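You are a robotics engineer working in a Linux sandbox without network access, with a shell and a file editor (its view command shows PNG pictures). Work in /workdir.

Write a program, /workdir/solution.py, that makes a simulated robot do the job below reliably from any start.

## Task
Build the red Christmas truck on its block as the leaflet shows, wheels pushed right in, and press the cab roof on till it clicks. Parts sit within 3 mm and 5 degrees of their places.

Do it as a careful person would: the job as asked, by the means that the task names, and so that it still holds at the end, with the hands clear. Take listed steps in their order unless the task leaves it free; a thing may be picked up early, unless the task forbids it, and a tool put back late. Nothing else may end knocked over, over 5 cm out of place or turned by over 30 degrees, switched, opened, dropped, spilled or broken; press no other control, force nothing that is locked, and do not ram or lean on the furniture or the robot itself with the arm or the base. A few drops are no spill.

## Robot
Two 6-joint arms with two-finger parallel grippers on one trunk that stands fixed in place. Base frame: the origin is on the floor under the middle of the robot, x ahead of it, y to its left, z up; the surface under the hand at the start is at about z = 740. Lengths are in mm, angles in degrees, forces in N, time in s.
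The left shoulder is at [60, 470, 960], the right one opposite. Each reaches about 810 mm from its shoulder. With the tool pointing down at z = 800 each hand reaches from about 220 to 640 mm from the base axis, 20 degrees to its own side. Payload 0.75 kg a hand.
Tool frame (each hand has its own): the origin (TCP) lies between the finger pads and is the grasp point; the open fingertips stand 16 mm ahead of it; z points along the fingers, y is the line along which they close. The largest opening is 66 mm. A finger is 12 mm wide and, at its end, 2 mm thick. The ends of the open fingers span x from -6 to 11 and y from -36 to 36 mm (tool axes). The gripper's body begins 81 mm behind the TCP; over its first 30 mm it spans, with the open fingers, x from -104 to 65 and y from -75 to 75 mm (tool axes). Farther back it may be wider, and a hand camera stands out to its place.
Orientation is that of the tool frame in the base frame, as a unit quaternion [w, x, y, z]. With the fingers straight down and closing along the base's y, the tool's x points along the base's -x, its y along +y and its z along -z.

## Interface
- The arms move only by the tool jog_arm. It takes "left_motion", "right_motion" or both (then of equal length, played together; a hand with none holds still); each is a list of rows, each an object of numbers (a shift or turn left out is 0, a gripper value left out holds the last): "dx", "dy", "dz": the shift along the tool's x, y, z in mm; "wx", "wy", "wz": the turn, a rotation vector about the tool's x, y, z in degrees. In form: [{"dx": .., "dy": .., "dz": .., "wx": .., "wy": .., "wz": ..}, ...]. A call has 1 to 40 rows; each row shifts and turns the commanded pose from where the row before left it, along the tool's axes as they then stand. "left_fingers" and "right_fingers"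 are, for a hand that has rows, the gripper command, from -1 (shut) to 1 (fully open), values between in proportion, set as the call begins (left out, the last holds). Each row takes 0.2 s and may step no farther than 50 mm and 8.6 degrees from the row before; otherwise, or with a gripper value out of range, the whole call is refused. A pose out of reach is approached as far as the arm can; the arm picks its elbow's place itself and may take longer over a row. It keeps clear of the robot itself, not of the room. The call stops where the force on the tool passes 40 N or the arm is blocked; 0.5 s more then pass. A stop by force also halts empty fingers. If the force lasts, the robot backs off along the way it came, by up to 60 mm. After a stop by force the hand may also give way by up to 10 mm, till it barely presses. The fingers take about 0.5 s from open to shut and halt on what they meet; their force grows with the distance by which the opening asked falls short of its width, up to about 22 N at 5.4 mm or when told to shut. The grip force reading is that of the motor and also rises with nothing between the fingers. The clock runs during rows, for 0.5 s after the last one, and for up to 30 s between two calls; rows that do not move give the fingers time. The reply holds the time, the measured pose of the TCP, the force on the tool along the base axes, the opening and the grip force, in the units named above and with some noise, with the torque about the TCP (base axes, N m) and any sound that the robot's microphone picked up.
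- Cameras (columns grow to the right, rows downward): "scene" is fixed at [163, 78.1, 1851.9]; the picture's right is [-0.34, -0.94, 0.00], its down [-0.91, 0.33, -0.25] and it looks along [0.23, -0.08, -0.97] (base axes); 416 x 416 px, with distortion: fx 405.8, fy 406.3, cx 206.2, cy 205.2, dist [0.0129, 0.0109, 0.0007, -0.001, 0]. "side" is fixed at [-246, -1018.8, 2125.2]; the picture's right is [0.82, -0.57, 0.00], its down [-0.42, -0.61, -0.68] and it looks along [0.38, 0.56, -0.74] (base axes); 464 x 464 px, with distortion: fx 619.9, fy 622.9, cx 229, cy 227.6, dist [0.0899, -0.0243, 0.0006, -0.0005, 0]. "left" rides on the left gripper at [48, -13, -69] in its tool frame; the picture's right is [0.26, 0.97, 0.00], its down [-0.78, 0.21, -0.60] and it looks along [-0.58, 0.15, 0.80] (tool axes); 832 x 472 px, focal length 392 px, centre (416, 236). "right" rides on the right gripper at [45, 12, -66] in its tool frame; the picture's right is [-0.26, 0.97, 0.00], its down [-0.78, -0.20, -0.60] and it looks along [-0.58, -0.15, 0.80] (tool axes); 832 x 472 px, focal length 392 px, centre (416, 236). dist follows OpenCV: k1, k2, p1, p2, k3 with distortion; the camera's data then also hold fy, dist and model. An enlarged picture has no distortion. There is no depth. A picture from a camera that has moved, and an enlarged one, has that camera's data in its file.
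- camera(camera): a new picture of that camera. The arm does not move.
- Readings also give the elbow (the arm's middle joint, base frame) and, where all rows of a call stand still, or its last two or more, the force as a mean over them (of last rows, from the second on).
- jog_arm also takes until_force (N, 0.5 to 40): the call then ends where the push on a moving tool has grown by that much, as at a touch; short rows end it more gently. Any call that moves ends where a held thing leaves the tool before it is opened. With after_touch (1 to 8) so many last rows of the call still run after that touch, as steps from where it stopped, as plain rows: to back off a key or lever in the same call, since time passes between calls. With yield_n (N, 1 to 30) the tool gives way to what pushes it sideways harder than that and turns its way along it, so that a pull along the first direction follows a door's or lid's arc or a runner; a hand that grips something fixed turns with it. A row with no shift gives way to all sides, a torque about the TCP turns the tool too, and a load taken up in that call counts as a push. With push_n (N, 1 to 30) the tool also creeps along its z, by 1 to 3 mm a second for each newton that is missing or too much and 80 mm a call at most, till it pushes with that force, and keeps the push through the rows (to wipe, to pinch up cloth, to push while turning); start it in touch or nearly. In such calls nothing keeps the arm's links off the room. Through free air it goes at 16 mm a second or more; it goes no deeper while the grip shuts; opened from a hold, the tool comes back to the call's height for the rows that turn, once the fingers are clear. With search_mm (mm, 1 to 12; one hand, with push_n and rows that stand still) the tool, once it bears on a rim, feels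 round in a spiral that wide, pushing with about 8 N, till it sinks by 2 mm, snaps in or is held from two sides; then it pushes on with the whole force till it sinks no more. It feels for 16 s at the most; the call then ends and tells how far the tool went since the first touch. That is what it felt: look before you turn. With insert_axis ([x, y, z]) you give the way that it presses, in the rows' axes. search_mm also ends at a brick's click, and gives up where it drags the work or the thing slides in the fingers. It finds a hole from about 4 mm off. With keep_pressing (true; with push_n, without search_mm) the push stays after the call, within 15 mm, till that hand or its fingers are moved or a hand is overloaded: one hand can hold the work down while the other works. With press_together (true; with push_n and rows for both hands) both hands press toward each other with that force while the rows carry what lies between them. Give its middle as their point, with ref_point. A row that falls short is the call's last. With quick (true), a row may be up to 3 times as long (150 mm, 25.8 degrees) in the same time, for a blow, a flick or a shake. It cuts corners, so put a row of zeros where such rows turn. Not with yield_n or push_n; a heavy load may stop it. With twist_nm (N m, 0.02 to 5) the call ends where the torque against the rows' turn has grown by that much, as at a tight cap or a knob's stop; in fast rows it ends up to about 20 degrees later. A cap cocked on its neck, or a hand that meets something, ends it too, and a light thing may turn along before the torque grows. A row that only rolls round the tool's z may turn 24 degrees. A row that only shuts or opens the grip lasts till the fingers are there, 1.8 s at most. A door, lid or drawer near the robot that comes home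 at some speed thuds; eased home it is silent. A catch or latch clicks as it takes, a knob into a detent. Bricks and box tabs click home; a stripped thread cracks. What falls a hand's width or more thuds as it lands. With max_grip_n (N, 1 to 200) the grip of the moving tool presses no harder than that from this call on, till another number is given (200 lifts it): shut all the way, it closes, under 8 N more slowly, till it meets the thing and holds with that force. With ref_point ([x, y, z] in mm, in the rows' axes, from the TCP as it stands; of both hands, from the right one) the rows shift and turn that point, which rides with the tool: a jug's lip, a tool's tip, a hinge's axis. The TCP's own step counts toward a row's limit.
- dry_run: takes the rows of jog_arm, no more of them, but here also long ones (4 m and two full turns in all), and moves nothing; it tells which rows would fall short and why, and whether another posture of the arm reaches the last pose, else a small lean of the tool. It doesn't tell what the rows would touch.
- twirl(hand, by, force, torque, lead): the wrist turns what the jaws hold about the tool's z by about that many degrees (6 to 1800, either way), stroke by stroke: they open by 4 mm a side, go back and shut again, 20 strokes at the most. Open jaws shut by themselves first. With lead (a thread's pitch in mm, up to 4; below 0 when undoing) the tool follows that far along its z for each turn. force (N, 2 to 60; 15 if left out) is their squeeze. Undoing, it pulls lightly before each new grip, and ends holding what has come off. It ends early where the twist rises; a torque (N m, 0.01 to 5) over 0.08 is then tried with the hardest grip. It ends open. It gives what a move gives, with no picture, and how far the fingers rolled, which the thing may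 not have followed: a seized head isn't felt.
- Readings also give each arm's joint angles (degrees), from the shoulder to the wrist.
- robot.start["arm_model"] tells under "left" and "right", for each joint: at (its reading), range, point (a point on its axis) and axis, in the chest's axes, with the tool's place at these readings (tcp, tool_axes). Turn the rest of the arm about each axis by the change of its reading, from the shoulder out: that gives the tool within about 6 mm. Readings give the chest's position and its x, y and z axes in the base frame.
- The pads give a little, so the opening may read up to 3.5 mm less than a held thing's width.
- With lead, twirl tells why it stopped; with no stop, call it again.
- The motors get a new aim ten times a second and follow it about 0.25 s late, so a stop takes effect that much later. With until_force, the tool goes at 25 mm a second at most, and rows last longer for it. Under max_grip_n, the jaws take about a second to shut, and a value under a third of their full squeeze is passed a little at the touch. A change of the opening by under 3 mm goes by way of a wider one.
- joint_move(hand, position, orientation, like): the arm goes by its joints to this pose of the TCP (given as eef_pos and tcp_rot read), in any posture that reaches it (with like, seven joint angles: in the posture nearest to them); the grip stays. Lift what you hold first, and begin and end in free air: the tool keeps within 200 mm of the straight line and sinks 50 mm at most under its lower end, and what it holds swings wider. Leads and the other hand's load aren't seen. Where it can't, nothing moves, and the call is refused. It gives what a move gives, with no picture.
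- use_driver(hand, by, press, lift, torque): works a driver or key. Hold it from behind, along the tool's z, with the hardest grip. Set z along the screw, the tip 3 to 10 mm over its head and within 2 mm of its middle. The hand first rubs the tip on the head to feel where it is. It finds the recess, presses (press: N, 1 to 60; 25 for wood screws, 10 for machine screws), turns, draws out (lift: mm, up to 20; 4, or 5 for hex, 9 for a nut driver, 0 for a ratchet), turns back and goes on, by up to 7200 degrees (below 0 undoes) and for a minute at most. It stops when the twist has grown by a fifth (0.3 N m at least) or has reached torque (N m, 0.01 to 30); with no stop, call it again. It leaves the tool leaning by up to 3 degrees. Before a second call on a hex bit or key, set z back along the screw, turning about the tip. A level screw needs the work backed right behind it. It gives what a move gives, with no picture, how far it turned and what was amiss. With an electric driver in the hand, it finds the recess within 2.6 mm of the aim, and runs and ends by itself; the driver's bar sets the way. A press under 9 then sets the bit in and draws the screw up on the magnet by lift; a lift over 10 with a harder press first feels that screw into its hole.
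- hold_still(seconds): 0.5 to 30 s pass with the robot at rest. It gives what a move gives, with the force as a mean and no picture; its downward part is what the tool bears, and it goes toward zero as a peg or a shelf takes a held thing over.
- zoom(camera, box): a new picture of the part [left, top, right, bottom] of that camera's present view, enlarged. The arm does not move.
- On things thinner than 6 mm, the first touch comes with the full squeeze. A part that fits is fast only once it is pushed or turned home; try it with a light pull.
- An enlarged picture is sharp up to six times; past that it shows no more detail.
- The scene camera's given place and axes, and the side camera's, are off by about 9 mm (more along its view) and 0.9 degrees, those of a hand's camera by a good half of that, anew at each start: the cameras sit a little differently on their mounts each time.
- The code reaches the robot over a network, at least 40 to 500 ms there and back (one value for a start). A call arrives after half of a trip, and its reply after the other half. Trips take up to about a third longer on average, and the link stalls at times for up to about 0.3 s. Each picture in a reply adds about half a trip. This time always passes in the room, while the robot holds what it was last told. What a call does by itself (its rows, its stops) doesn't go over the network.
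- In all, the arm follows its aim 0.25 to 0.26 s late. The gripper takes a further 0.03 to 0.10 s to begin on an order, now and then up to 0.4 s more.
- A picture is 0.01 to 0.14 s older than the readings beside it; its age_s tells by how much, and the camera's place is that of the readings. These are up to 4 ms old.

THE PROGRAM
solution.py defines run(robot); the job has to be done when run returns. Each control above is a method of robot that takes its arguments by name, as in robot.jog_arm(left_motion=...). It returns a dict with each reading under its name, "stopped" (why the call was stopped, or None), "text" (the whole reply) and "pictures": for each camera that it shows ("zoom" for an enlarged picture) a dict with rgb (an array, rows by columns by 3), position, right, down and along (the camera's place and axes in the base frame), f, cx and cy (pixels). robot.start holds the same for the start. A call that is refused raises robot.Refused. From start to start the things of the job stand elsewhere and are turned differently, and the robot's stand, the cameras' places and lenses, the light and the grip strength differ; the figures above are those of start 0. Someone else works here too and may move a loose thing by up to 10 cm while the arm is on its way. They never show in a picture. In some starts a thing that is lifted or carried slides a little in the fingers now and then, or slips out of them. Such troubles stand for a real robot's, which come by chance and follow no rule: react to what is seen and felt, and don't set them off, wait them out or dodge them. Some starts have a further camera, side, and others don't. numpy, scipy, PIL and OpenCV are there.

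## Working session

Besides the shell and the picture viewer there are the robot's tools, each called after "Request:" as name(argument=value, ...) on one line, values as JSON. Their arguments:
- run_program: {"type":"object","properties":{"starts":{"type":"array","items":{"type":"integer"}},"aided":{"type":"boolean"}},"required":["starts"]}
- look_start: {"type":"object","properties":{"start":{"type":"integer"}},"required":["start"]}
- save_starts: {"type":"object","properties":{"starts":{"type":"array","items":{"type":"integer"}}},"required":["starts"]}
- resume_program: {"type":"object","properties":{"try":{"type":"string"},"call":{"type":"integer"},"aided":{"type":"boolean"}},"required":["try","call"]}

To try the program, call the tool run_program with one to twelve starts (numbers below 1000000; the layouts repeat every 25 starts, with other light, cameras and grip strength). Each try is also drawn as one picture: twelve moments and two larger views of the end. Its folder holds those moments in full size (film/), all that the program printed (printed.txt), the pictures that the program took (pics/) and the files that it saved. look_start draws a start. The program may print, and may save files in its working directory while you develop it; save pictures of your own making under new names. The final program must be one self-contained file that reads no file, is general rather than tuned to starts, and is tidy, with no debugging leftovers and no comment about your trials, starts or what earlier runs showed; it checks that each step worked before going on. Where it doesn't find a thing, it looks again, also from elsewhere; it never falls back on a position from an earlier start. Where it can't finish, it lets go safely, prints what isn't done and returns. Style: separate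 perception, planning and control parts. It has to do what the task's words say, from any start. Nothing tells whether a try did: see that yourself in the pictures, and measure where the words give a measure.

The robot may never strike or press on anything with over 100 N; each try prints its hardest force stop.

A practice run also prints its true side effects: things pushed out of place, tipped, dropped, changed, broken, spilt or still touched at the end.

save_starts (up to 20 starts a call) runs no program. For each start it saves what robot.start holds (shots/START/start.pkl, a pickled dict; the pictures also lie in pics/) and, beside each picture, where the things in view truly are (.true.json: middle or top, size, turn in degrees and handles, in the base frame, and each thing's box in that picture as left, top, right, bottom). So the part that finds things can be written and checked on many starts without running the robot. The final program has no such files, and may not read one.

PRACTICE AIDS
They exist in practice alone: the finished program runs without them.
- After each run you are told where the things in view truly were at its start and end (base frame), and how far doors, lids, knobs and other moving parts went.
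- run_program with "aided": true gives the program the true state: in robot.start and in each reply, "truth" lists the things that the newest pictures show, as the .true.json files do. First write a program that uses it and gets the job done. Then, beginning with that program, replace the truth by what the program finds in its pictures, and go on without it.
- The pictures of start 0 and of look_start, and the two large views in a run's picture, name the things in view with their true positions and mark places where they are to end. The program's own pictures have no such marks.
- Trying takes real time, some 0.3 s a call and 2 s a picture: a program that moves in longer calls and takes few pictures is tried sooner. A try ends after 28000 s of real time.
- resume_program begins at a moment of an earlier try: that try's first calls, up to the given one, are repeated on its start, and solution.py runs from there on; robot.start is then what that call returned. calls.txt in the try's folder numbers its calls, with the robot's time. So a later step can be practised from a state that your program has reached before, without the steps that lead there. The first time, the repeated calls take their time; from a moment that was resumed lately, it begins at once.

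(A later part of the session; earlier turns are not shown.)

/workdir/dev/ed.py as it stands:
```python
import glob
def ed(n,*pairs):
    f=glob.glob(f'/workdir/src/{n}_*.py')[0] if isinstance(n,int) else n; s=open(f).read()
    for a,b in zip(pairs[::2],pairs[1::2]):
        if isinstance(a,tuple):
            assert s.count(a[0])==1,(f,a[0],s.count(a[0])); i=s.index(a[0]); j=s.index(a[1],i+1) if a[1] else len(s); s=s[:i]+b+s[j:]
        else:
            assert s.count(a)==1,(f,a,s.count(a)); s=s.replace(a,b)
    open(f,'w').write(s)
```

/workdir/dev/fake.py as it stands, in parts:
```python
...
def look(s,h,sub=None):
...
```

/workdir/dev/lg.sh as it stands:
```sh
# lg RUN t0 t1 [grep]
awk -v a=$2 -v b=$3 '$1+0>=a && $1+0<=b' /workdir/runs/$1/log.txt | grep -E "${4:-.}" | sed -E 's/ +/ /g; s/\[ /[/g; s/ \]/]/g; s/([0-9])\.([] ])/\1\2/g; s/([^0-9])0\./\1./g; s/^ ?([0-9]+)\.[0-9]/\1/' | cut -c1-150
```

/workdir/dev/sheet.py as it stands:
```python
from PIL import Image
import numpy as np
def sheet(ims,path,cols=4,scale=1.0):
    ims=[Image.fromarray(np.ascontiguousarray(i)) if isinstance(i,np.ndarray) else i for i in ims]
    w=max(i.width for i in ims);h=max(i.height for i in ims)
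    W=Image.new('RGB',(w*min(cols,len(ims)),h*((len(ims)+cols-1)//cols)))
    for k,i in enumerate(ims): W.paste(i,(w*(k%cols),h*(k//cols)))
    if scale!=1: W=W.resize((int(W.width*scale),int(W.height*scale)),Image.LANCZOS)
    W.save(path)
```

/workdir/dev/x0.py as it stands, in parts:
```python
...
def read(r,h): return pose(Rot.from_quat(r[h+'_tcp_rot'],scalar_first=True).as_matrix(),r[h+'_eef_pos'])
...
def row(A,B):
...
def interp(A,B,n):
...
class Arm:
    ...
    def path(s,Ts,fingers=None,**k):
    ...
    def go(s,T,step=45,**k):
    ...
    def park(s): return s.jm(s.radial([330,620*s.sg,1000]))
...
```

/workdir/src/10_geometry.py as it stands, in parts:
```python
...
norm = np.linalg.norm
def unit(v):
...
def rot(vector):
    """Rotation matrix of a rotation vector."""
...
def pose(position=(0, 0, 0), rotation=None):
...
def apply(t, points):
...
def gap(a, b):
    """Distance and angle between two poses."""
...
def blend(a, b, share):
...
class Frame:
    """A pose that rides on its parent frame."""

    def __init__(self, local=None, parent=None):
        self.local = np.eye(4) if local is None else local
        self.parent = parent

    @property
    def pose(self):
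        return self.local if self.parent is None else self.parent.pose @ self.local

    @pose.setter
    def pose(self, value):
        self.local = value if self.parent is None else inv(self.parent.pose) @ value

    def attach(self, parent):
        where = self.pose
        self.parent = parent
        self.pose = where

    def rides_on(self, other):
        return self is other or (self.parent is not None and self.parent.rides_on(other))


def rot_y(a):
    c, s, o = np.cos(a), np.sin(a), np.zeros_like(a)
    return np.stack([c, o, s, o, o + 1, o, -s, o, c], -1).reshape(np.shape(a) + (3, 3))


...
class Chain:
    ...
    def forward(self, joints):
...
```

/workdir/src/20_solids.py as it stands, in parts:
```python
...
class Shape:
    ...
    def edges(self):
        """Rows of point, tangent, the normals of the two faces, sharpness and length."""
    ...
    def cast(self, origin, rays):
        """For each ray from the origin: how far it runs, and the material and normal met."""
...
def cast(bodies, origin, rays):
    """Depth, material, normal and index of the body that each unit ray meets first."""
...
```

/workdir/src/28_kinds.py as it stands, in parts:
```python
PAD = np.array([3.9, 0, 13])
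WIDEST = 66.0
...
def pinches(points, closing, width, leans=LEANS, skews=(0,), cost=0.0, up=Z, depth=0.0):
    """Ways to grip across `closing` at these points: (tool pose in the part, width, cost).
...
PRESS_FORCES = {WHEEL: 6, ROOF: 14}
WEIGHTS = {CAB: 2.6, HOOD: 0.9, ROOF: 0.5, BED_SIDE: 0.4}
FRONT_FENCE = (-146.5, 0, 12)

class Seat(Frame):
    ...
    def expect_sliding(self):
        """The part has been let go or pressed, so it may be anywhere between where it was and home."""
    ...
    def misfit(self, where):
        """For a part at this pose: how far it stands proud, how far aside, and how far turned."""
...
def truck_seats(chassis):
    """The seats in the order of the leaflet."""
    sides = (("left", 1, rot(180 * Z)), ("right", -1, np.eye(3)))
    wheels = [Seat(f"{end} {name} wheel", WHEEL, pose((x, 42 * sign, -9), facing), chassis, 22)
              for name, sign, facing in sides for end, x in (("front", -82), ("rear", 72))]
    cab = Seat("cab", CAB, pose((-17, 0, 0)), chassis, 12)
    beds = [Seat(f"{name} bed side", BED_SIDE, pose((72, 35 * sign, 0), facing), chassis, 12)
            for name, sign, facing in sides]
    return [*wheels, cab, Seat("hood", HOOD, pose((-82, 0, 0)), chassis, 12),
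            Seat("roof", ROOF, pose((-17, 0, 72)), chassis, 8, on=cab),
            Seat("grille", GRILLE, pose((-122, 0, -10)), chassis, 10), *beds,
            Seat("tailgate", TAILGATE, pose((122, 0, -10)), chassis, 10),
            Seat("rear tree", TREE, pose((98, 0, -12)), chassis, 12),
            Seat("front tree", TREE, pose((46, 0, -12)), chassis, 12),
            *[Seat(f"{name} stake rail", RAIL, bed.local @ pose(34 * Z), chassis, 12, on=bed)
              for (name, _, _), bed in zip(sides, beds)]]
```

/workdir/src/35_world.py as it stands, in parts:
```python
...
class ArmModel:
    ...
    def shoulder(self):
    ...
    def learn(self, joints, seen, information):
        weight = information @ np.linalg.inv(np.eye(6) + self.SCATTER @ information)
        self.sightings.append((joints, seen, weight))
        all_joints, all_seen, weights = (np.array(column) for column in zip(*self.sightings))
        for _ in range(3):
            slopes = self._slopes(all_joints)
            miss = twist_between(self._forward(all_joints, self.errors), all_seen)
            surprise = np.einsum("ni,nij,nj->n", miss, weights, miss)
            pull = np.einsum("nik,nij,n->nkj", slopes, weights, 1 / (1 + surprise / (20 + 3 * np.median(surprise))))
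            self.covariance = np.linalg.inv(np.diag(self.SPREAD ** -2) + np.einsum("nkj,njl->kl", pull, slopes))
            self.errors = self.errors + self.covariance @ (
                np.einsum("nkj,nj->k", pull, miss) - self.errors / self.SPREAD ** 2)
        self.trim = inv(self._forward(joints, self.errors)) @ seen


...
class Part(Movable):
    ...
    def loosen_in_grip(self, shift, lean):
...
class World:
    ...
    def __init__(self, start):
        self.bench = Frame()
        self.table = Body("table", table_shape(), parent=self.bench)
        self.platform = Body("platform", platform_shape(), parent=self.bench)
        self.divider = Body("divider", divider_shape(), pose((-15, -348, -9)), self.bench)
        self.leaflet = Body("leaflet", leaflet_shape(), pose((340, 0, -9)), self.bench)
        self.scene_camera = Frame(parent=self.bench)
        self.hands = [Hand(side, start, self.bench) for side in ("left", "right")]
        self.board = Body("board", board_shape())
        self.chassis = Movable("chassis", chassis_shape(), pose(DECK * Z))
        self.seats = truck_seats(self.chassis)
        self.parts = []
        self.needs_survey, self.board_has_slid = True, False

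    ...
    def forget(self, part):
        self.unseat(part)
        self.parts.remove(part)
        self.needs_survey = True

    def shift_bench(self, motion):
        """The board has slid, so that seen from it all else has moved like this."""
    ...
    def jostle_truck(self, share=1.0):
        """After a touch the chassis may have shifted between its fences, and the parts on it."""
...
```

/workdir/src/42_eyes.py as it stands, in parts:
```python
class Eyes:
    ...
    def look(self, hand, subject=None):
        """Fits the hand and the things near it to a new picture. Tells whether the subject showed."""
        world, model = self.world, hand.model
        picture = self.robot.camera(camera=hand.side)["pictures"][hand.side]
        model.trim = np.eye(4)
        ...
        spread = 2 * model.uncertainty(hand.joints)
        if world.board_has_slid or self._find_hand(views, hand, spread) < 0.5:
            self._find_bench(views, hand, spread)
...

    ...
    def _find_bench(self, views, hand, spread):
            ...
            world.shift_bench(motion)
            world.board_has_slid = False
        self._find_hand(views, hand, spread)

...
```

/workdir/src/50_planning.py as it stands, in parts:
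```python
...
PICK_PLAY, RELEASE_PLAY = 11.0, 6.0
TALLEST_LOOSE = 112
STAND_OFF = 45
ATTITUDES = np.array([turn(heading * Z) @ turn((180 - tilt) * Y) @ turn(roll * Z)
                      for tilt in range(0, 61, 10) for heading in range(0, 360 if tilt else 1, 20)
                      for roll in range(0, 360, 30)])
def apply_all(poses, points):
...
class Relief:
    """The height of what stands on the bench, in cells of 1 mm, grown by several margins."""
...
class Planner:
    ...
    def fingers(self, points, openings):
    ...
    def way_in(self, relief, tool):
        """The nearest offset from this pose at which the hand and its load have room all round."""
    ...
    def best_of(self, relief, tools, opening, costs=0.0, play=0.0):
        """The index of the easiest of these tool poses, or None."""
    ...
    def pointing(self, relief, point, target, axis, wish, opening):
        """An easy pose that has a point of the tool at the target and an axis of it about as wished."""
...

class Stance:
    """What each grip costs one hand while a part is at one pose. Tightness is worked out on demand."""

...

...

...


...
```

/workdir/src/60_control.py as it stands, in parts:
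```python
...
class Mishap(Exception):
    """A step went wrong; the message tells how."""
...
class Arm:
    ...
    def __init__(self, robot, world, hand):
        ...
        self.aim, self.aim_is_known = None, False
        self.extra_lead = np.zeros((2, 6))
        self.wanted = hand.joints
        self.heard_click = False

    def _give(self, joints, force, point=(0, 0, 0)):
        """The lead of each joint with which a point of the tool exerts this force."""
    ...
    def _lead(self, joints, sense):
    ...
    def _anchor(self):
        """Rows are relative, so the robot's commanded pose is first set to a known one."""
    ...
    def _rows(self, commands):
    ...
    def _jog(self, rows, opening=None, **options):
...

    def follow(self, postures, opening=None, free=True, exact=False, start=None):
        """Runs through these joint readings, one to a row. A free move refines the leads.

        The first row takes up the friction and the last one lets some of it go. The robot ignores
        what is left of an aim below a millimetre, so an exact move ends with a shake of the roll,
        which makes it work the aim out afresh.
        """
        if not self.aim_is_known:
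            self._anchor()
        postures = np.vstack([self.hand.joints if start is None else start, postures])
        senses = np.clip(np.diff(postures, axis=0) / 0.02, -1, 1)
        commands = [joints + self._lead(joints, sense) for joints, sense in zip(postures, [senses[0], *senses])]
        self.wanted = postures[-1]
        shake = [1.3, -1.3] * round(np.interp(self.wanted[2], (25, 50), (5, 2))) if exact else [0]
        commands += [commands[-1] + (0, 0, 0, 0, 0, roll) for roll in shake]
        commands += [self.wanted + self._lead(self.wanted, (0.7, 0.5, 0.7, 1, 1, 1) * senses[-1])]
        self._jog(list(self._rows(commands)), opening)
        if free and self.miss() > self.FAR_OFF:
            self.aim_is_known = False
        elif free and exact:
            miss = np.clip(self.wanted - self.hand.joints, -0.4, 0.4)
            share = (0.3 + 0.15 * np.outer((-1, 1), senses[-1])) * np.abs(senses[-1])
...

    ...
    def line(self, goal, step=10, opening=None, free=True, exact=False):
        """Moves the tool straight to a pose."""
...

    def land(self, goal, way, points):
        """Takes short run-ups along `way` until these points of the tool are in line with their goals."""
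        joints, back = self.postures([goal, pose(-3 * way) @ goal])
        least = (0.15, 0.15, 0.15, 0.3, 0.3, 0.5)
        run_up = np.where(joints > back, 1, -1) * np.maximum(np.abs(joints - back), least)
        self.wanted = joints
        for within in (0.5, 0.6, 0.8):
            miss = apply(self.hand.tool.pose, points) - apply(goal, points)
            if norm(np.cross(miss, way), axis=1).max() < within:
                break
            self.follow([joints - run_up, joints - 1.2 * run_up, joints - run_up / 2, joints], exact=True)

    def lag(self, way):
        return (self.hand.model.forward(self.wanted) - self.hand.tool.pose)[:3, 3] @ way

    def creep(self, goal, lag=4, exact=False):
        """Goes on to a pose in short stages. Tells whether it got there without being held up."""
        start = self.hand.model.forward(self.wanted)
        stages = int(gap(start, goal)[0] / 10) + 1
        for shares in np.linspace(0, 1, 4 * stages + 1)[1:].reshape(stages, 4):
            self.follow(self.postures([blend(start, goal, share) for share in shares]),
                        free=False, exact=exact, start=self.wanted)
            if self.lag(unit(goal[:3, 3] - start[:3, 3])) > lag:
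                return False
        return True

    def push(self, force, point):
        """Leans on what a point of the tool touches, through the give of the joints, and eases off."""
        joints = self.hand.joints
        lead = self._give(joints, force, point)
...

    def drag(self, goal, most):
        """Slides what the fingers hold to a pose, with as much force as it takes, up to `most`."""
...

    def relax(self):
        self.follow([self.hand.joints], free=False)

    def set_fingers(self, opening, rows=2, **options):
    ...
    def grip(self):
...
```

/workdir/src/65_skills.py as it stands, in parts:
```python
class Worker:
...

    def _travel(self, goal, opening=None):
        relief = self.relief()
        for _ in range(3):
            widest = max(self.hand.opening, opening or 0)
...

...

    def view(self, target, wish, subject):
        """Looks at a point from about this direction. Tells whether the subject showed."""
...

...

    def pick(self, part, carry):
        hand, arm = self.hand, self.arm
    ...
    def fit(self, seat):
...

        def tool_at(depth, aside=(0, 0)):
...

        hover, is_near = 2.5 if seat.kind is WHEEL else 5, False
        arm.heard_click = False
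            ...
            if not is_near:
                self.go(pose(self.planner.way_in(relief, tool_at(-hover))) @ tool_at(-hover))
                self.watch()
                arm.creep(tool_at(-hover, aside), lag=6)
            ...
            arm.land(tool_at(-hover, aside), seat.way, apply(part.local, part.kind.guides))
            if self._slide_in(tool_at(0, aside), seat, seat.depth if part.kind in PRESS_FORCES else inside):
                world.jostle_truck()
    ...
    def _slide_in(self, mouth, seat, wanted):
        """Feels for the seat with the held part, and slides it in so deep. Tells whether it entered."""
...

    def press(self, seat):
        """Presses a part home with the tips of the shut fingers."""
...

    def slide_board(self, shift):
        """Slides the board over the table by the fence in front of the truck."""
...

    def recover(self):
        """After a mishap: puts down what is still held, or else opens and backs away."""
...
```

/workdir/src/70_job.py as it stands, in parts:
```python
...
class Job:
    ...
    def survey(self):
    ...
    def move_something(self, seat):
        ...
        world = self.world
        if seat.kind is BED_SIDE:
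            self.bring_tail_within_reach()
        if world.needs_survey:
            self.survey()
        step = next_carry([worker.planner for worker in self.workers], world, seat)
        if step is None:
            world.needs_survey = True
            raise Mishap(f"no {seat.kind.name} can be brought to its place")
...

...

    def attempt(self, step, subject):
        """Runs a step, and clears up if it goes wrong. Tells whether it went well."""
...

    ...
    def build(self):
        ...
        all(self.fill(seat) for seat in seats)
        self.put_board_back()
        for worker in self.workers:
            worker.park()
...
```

```bash
cd /workdir
cat > /tmp/e.py <<'EOF'
import sys; sys.path.insert(0,'dev')
from ed import ed
ed(28,'pose((98, 0, -12)), chassis, 12','pose((98, 0, -9)), chassis, 9','pose((46, 0, -12)), chassis, 12','pose((46, 0, -9)), chassis, 9',
'FRONT_FENCE = (-146.5, 0, 12)','FRONT_FENCE, TOWING_PEG = np.array([-147.4, 0, 10]), np.array([-64, 0, 4])')
ed(60,
'''        self.extra_lead = np.zeros((2, 6))
''','''        self.extra_lead, self.trim = np.zeros((2, 6)), np.zeros(6)
''',
('    def follow(self','        self._jog(list(self._rows(commands)), opening)'),
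'''    def follow(self, postures, opening=None, free=True, exact=False, start=None):
        """Runs through these joint readings, one to a row. A free move refines the leads.

        The first row takes up the friction and the last one lets some of it go. The robot ignores
        what is left of an aim below a millimetre, so an exact move shakes the roll all along,
        which makes it work each aim out afresh.
        """
        if not self.aim_is_known:
            self._anchor()
        if free:
            self.trim = np.zeros(6)
        postures = np.vstack([self.hand.joints if start is None else start, postures])
        self.wanted = postures[-1]
        senses = np.clip(np.diff(postures, axis=0) / 0.01, -1, 1)
        commands = [joints + self._lead(joints, sense) for joints, sense in zip(postures, [senses[0], *senses])]
        commands += commands[-1:] * (round(np.interp(self.wanted[2], (25, 50), (9, 3))) if exact else 1)
        commands += [self.wanted + self._lead(self.wanted, (0.7, 0.5, 0.7, 1, 1, 1) * senses[-1])]
        commands = np.array(commands) + self.trim
        if exact:
            commands[:-1, 5] += 1.3 * (-1) ** np.arange(len(commands) - 1)
''',
('    def land(self','    def lag(self'),
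'''    def land(self, goal, way, points):
        """Brings these points of the tool in line with their goals, as seen along `way`.

        Short run-ups set the joints' friction; the wrist, which has none, trims what is left.
        """
        hand = self.hand
        joints, back = self.postures([goal, pose(-3 * way) @ goal])
        least = (0.15, 0.15, 0.15, 0.3, 0.3, 0.5)
        run_up = np.where(joints > back, 1, -1) * np.maximum(np.abs(joints - back), least)
        self.wanted = joints

        def miss():
            offset = apply(hand.tool.pose, points) - apply(goal, points)
            return offset - np.outer(offset @ way, way)

        for _ in range(3):
            self.follow([joints - run_up, joints - 1.2 * run_up, joints - run_up / 2, joints], exact=True)
            if norm(miss(), axis=1).max() < 1.2 and abs(self.lag(way)) < 1.5:
                break
        for _ in range(2):
            if norm(miss(), axis=1).max() > 0.3:
                nudged = hand.model.forward(hand.joints + 0.1 * np.eye(6)[3:])
                slopes = (apply_all(nudged, points) - apply(hand.tool.pose, points)) / 0.1
                slopes = (slopes - 0.7 * (slopes @ way)[..., None] * way).reshape(3, -1)
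                self.trim[3:] -= np.linalg.solve(slopes @ slopes.T + 0.6 * np.eye(3), slopes @ miss().ravel())
                self.follow([joints], free=False, exact=True, start=joints - 0.006 * np.sign(run_up))

''',
('    def creep(self','    def push(self'),
'''    def creep(self, goal, lag=4, exact=False):
        """Goes on to a pose in short stages. Tells whether it got there without being held up."""
        start = self.hand.model.forward(self.wanted)
        distance = gap(start, goal)[0]
        stages = int(distance / 10) + 1
        rows = int(distance / stages / (1.1 if exact else 2.5)) + 1
        for shares in np.linspace(0, 1, rows * stages + 1)[1:].reshape(stages, rows):
            self.follow(self.postures([blend(start, goal, share) for share in shares]),
                        free=False, exact=exact, start=self.wanted)
            if self.lag(unit(goal[:3, 3] - start[:3, 3])) > lag:
                return False
        return True

''',
('    def drag(self','    def relax(self'),
'''    def drag(self, shift, down=0, most=30):
        """Slides what the fingers bear on, with as much force as it takes, up to `most`."""
        goal, opening, force = pose(shift) @ self.hand.tool.pose, self.hand.opening, -down * Z
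        while abs(self.hand.opening - opening) < 3 and norm(force) < most:
            left = (goal - self.hand.tool.pose)[:3, 3] * (1, 1, 0)
            if left @ unit(shift) < 5:
                break
            stage = pose(left * (min(1, 7 / norm(left)) - 1)) @ goal
            joints = self.postures(stage)
            self.follow(np.linspace(self.wanted, joints + self._give(joints, force, PAD), 3)[1:],
                        free=False, start=self.wanted)
            force = force + 0.2 * (stage - self.hand.tool.pose)[:3, 3] * (1, 1, 0)
        self.follow(np.linspace(self.wanted, self.hand.joints, 3)[1:], free=False, start=self.wanted)

''')
ed(65,
'''    def _travel(self, goal, opening=None):
        relief = self.relief()
''','''    def _relief_with_partner(self):
        return Relief([body for body in self.world.things if body is not self.hand.held]
                      + ([] if self.partner.is_parked else self.partner.hand.bodies))

    def _travel(self, goal, opening=None):
        relief = self._relief_with_partner()
''',
('    def view(self','    def pick(self'),
'''    def view(self, target, wish, subject, alone=True):
        """Looks at a point from about this direction. Tells whether the subject showed."""
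        if alone:
            self.partner.park()
        camera = self.hand.camera.local
        sight = camera[:3, :3] @ unit((0, -0.2, 1))
        goal = self.planner.pointing(self._relief_with_partner(), camera[:3, 3] + VIEW_DISTANCE * sight,
                                     target, sight, wish, WIDEST)
        if goal is None:
            return False
        self.is_parked = False
        self._travel(goal, None if self.hand.held else WIDEST)
        return self.eyes.look(self.hand, subject)

    def watch(self, shift=0.4, lean=1.0):
        """Measures how the held part sits in the fingers, with the other hand's camera too if it is near."""
        part = self.hand.held
        part.loosen_in_grip(shift, lean)
        seen, missed = False, False
        for worker in (self, self.partner):
            if not worker.is_parked:
                seen |= self.eyes.look(worker.hand, part)
                missed |= part.match is not None
        if self.hand.opening < 2 or (missed and not seen):
            raise Mishap(f"the {part.name} isn't seen in the fingers")

    def lend_an_eye(self, part):
        """Comes to look at the part in the other hand, whose own camera may see it only edge-on."""
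        screens = self.world.things + self.partner.hand.bodies
        part.loosen_in_grip(1, 3)
        self.view(part.middle, clearest_sight(part, screens, self.hand.model.shoulder), part, alone=False)

''',
('        hover, is_near =','            if self._slide_in('),
'''        hover, is_near = 2.5 if seat.kind is WHEEL else 4, False
        arm.heard_click = False
        for trial, aside in enumerate(self.TRIALS):
            if world.chassis.doubt > (2.5 if is_near else 1.5):
                self.view(world.chassis.middle, -Z, world.chassis)
                is_near = False
            if not is_near:
                self.go(pose(self.planner.way_in(relief, tool_at(-hover))) @ tool_at(-hover))
                self.watch()
            if self.partner.is_parked and (trial > 1 or seat.kind in (GRILLE, TAILGATE, RAIL)):
                self.partner.lend_an_eye(part)
            if not is_near:
                arm.line(pose(-seat.way * (self.hand.tool.pose - tool_at(-hover))[:3, 3] @ -seat.way * 0) @ hand.tool.pose) if False else None
                arm.creep(tool_at(-hover, aside), lag=6)
                is_near = True
            self.watch(0.2, 0.5)
            arm.land(tool_at(-hover, aside), seat.way, apply(part.local, part.kind.guides))
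''',
'''                arm.line(pose(-seat.way * (self.hand.tool.pose - tool_at(-hover))[:3, 3] @ -seat.way * 0) @ hand.tool.pose) if False else None
''','''                arm.line(pose(lead_in) @ tool_at(-hover), exact=True)
''',
'''                self.go(pose(self.planner.way_in(relief, tool_at(-hover))) @ tool_at(-hover))
''','''                lead_in = self.planner.way_in(relief, tool_at(-hover))
                self.go(pose(lead_in) @ tool_at(-hover))
''',
('    def press(self','    def recover(self'),
'''    def _touch(self, point, way, beyond):
        """Sets the tips of the shut fingers against a point. Returns the pose from which they came."""
        start = self.planner.pointing(self.relief(), self.TIP, point - 7 * way, Z, unit(way - 1.3 * Z), 0)
        if start is None:
            raise Mishap("there is no room for the fingertips")
        self.go(pose(15 * Z - 5 * way) @ start, 0)
        self.eyes.look(self.hand)
        self.arm.line(start, 6, exact=True)
        self.arm.creep(pose((7 + beyond) * way) @ start)
        return start

    def press(self, seat):
        """Presses a part home with the tips of the shut fingers."""
        part = seat.part
        start = self._touch(apply(part.pose, part.kind.button), seat.way, 2 + seat.misfit(part.pose)[0])
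        self.arm.push(PRESS_FORCES.get(part.kind, 5) * seat.way, self.TIP)
        self.arm.line(start, 4)
        self.world.jostle_truck()
        seat.expect_sliding()

    def _slide_board(self, shift, down=0):
        before = self.hand.tool.pose
        try:
            self.arm.drag(shift, down)
        finally:
            self.world.shift_bench(pose((apply(before, PAD) - apply(self.hand.tool.pose, PAD)) * (1, 1, 0)))
            self.world.jostle_truck(2)
            self.world.needs_survey = True

    def draw_board(self, shift):
        """Draws the board nearer by a peg of the chassis, which bears against the board's front fence."""
        chassis, opening = self.world.chassis, 8 + PICK_PLAY
        self.view(chassis.middle, -Z, chassis)
        tools = chassis.pose @ np.array([tool for tool, _, _ in pinches([TOWING_PEG], X, 8, leans=(-10, 0, 10))])
        best = self.planner.best_of(self.relief(chassis), tools, opening)
        if best is None:
            raise Mishap("there is no room to take hold of the chassis")
        self.go(pose(30 * Z) @ tools[best], opening)
        self.eyes.look(self.hand)
        self.arm.line(pose(15 * Z) @ tools[best], 6, exact=True)
        self.arm.line(tools[best], 4, free=False, exact=True)
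        self.arm.grip()
        if not 4 < self.hand.opening < 10:
            raise Mishap("the fingers missed the peg")
        self._slide_board(shift, down=5)
        self.arm.set_fingers(opening)
        self.arm.line(pose(30 * Z) @ self.hand.tool.pose, 8)

    def push_board(self, shift):
        """Pushes the board away by its front fence."""
        self._touch(FRONT_FENCE, X, 1)
        self._slide_board(shift)
        self.arm.line(pose(10 * Z - 20 * X) @ self.hand.tool.pose, 8)

''')
ed(50,'STAND_OFF = 45\n','STAND_OFF = 45\nVIEW_DISTANCE = 215\n',
'class Stance:','''def clearest_sight(part, screens, shoulder):
    """The direction, on the side of this shoulder, in which a camera sees most of a part's edges."""
    points = apply(part.pose, part.shape.edges[::3, :3])
    outward = unit((part.middle - shoulder) * (1, 1, 0))

    def merit(way):
        eye = part.middle - VIEW_DISTANCE * way
        shown = cast(screens, eye, unit(points - eye))[0] > norm(points - eye, axis=1) - 1.5
        return shown.mean() + 0.3 * np.abs(way @ part.pose[:3, :3]).min()

    return max((unit(rot(heading * Z) @ outward - dip * Z)
                for heading in range(-45, 46, 15) for dip in (0.7, 1, 1.4)), key=merit)


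class Stance:''')
ed(70,'        if seat.kind is BED_SIDE:\n            self.bring_tail_within_reach()\n        if world.needs_survey:\n            self.survey()\n',
'''        if world.needs_survey:
            self.survey()
        if seat.kind is CAB:
            self.bring_tail_within_reach()
''',
('    def slide_board(self','    def attempt(self'),
'''    @property
    def nearer_worker(self):
        return min(self.workers, key=lambda worker: norm(worker.hand.model.shoulder))

    def bring_tail_within_reach(self):
        """Over the cab the arms don't reach far, so a distant board is drawn nearer for a while."""
        for _ in range(2):
            excess = -np.mean([hand.model.shoulder[0] for hand in self.world.hands]) - self.EASY_REACH
            if excess > 25:
                self.nearer_worker.draw_board(-excess * X)
                self.survey()

    def put_board_back(self):
        if self.world.needs_survey:
            self.survey()
        way_back = self.world.bench.pose[:3, 3]
        if way_back[0] > 12:
            self.nearer_worker.push_board(way_back)
            self.survey()

''',
'        self.put_board_back()\n','''        for _ in range(3):
            self.attempt(self.put_board_back, "the board")
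''')
ed(35,'self.needs_survey, self.board_has_slid = True, False','self.needs_survey = True')
ed(42,'if world.board_has_slid or self._find_hand','if self._find_hand','            world.board_has_slid = False\n','')
EOF
python /tmp/e.py; cat src/26_bench.py; sed -n 46,53p dev/x0.py; grep -n "^def \|^class \|    def " src/10_geometry.py | cut -d: -f2 | tr '\n' ';'; python - <<'EOF'
import pickle
D=pickle.load(open('/workdir/runs/005_start2/d.pkl','rb')); print(D.keys(),len(D['tiles']),{k:(v.shape if k=='rgb' else v) for k,v in D['tiles'][0].items()}); print({k:(v.shape if k=='rgb' else v) for k,v in D['scene'].items()})
EOF
```

```text
def gripper_shape(camera_y):
    """The gripper behind its fingers: bar, motor, wrist and the two cameras."""
    bracket = [(x, y, z) for y in (-24, 24)
               for x, z in ((-34, -118), (-34, -139), (-70, -143), (-108, -121), (-100, -99))]
    return Shape([box((-2.5, 0, -91), (45, 152, 24), ROBOT), box((1, 0, -102), (72, 40, 4), ROBOT),
                  box((-8, 0, -120), (54, 50, 36), ROBOT), Solid(bracket, ROBOT),
                  box((35, camera_y, -89), (34, 10, 10), ROBOT),
                  box((54, camera_y, -79), (24, 24, 26), ROBOT, bevel=5),
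                  lathe((0, 0, 0), -Z, [(138, 25), (148, 36), (235, 38)], ROBOT, sides=10)])


def link_shape(length, radius):
    return Shape([lathe((0, 0, 0), Z, [(-radius, radius), (length, radius)], ROBOT, sides=8)])


def table_shape():
    return Shape([box((184, 120, -19), (800, 1200, 20), TABLE)])


def platform_shape():
    """What the arms stand on, in the robot's base frame, with the margin that the robot keeps."""
    return Shape([box((0, 0, 800), (366, 1200, 100), ROBOT)])


def divider_shape():
    return Shape([box((0, 0, 26.5), (210, 6, 53), WOOD), box((0, 0, 6), (100, 30, 12), UNKNOWN)])


def leaflet_shape():
    return Shape([Solid([(x, y, z) for y in (-210, 210) for x, z in ((-95, 0), (95, 0), (0, 281))],
                        WHITE)])
def proj(p,X):
    d=np.asarray(X,float)-p['position']; z=d@p['along']; x=d@p['right']/z; y=d@p['down']/z
    k=p.get('dist',[0]*5); r2=x*x+y*y; g=1+k[0]*r2+k[1]*r2*r2
    return np.stack([p['cx']+p['f']*(x*g+2*k[2]*x*y+k[3]*(r2+2*x*x)),p['cy']+p.get('fy',p['f'])*(y*g+k[2]*(r2+2*y*y)+2*k[3]*x*y)],-1)
def zoom_at(robot,base,cam,X,z=6):
    u=proj(base,X); H,W=base['rgb'].shape[:2]; w=W/z/2; h=H/z/2
    u=np.clip(u,[w,h],[W-w,H-h])
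    return robot.zoom(camera=cam,box=[float(u[0]-w),float(u[1]-h),float(u[0]+w),float(u[1]+h)])['pictures']['zoom']
def unit(v);def rot(vector);def rotvec(matrix);def pose(position=(0, 0, 0), rotation=None);def turn(vector);def inv(t);def apply(t, points);def twisted(t, twist);def twist_between(a, b);def gap(a, b);def blend(a, b, share);def angle(a, b);def swing(a, b);def levelled(t, height=0);def squared_up(matrix);class Frame;    def __init__(self, local=None, parent=None);    def pose(self);    def pose(self, value);    def attach(self, parent);    def rides_on(self, other);def rot_y(a);def rot_z(a);class Chain;    def __init__(self, model, chest);    def _links(self, joints);    def elbow_and_wrist(self, joints);    def forward(self, joints);    def axes(self, joints);    def jacobian(self, joints);    def inverse(self, tool);    def spare(self, joints);    def eased(self, tool);dict_keys(['start', 'scene', 'truth', 'tiles', 'z', 'zs']) 12 {'position': array([ 167.3,  242.7, 1713.7]), 'right': array([-0.5894, -0.8078,  0.    ]), 'down': array([-0.7608,  0.5551, -0.3361]), 'along': array([ 0.2715, -0.1981, -0.9418]), 'f': 1208.6, 'cx': 640.2, 'cy': 533.2, 'age_s': 0.078, 'rgb': (416, 416, 3)}
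{'position': array([ 167.3,  242.7, 1713.7]), 'right': array([-0.5894, -0.8078,  0.    ]), 'down': array([-0.7608,  0.5551, -0.3361]), 'along': array([ 0.2715, -0.1981, -0.9418]), 'f': 383.7, 'cx': 206.2, 'cy': 205.2, 'fy': 384.2, 'dist': array([ 0.0129,  0.0109,  0.0007, -0.001 ,  0.    ]), 'model': 'radial', 'age_s': 0.11, 'rgb': (416, 416, 3)}
```

```bash
cd /workdir && cat > /tmp/m.py <<'EOF'
exec(open('/workdir/dev/lib.py').read())
ims=[]
for s in (0,2):
    D=pickle.load(open(f'/workdir/runs/005_start{s}/d.pkl','rb')); T=D['tiles']; print([round(t['f']) for t in T],T[0]['position'],D['z'][0][1]['f'],len(D['z']))
    cx=max(t['cx'] for t in T); cy=max(t['cy'] for t in T); W=int(cx-min(t['cx'] for t in T))+417; H=int(cy-min(t['cy'] for t in T))+417
    im=np.zeros((H,W,3),'uint8')
    for t in T: cv2.warpAffine(t['rgb'],np.array([[1,0,cx-t['cx']],[0,1,cy-t['cy']]]),(W,H),im,borderMode=cv2.BORDER_TRANSPARENT)
    ims.append(cv2.resize(im,None,fx=900/H,fy=900/H,interpolation=cv2.INTER_AREA))
cv2.imwrite('/tmp/a.png',np.hstack(ims)[...,::-1])
EOF
python /tmp/m.py
```

```text
[1333, 1330, 1333, 1329, 1329, 1330, 1330, 1330, 1330] [ 163.    78.1 1851.9] 2431.4 16
[1209, 1206, 1211, 1206, 1206, 1206, 1204, 1204, 1204, 1208, 1206, 1208] [ 167.3  242.7 1713.7] 2304.3 16
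```

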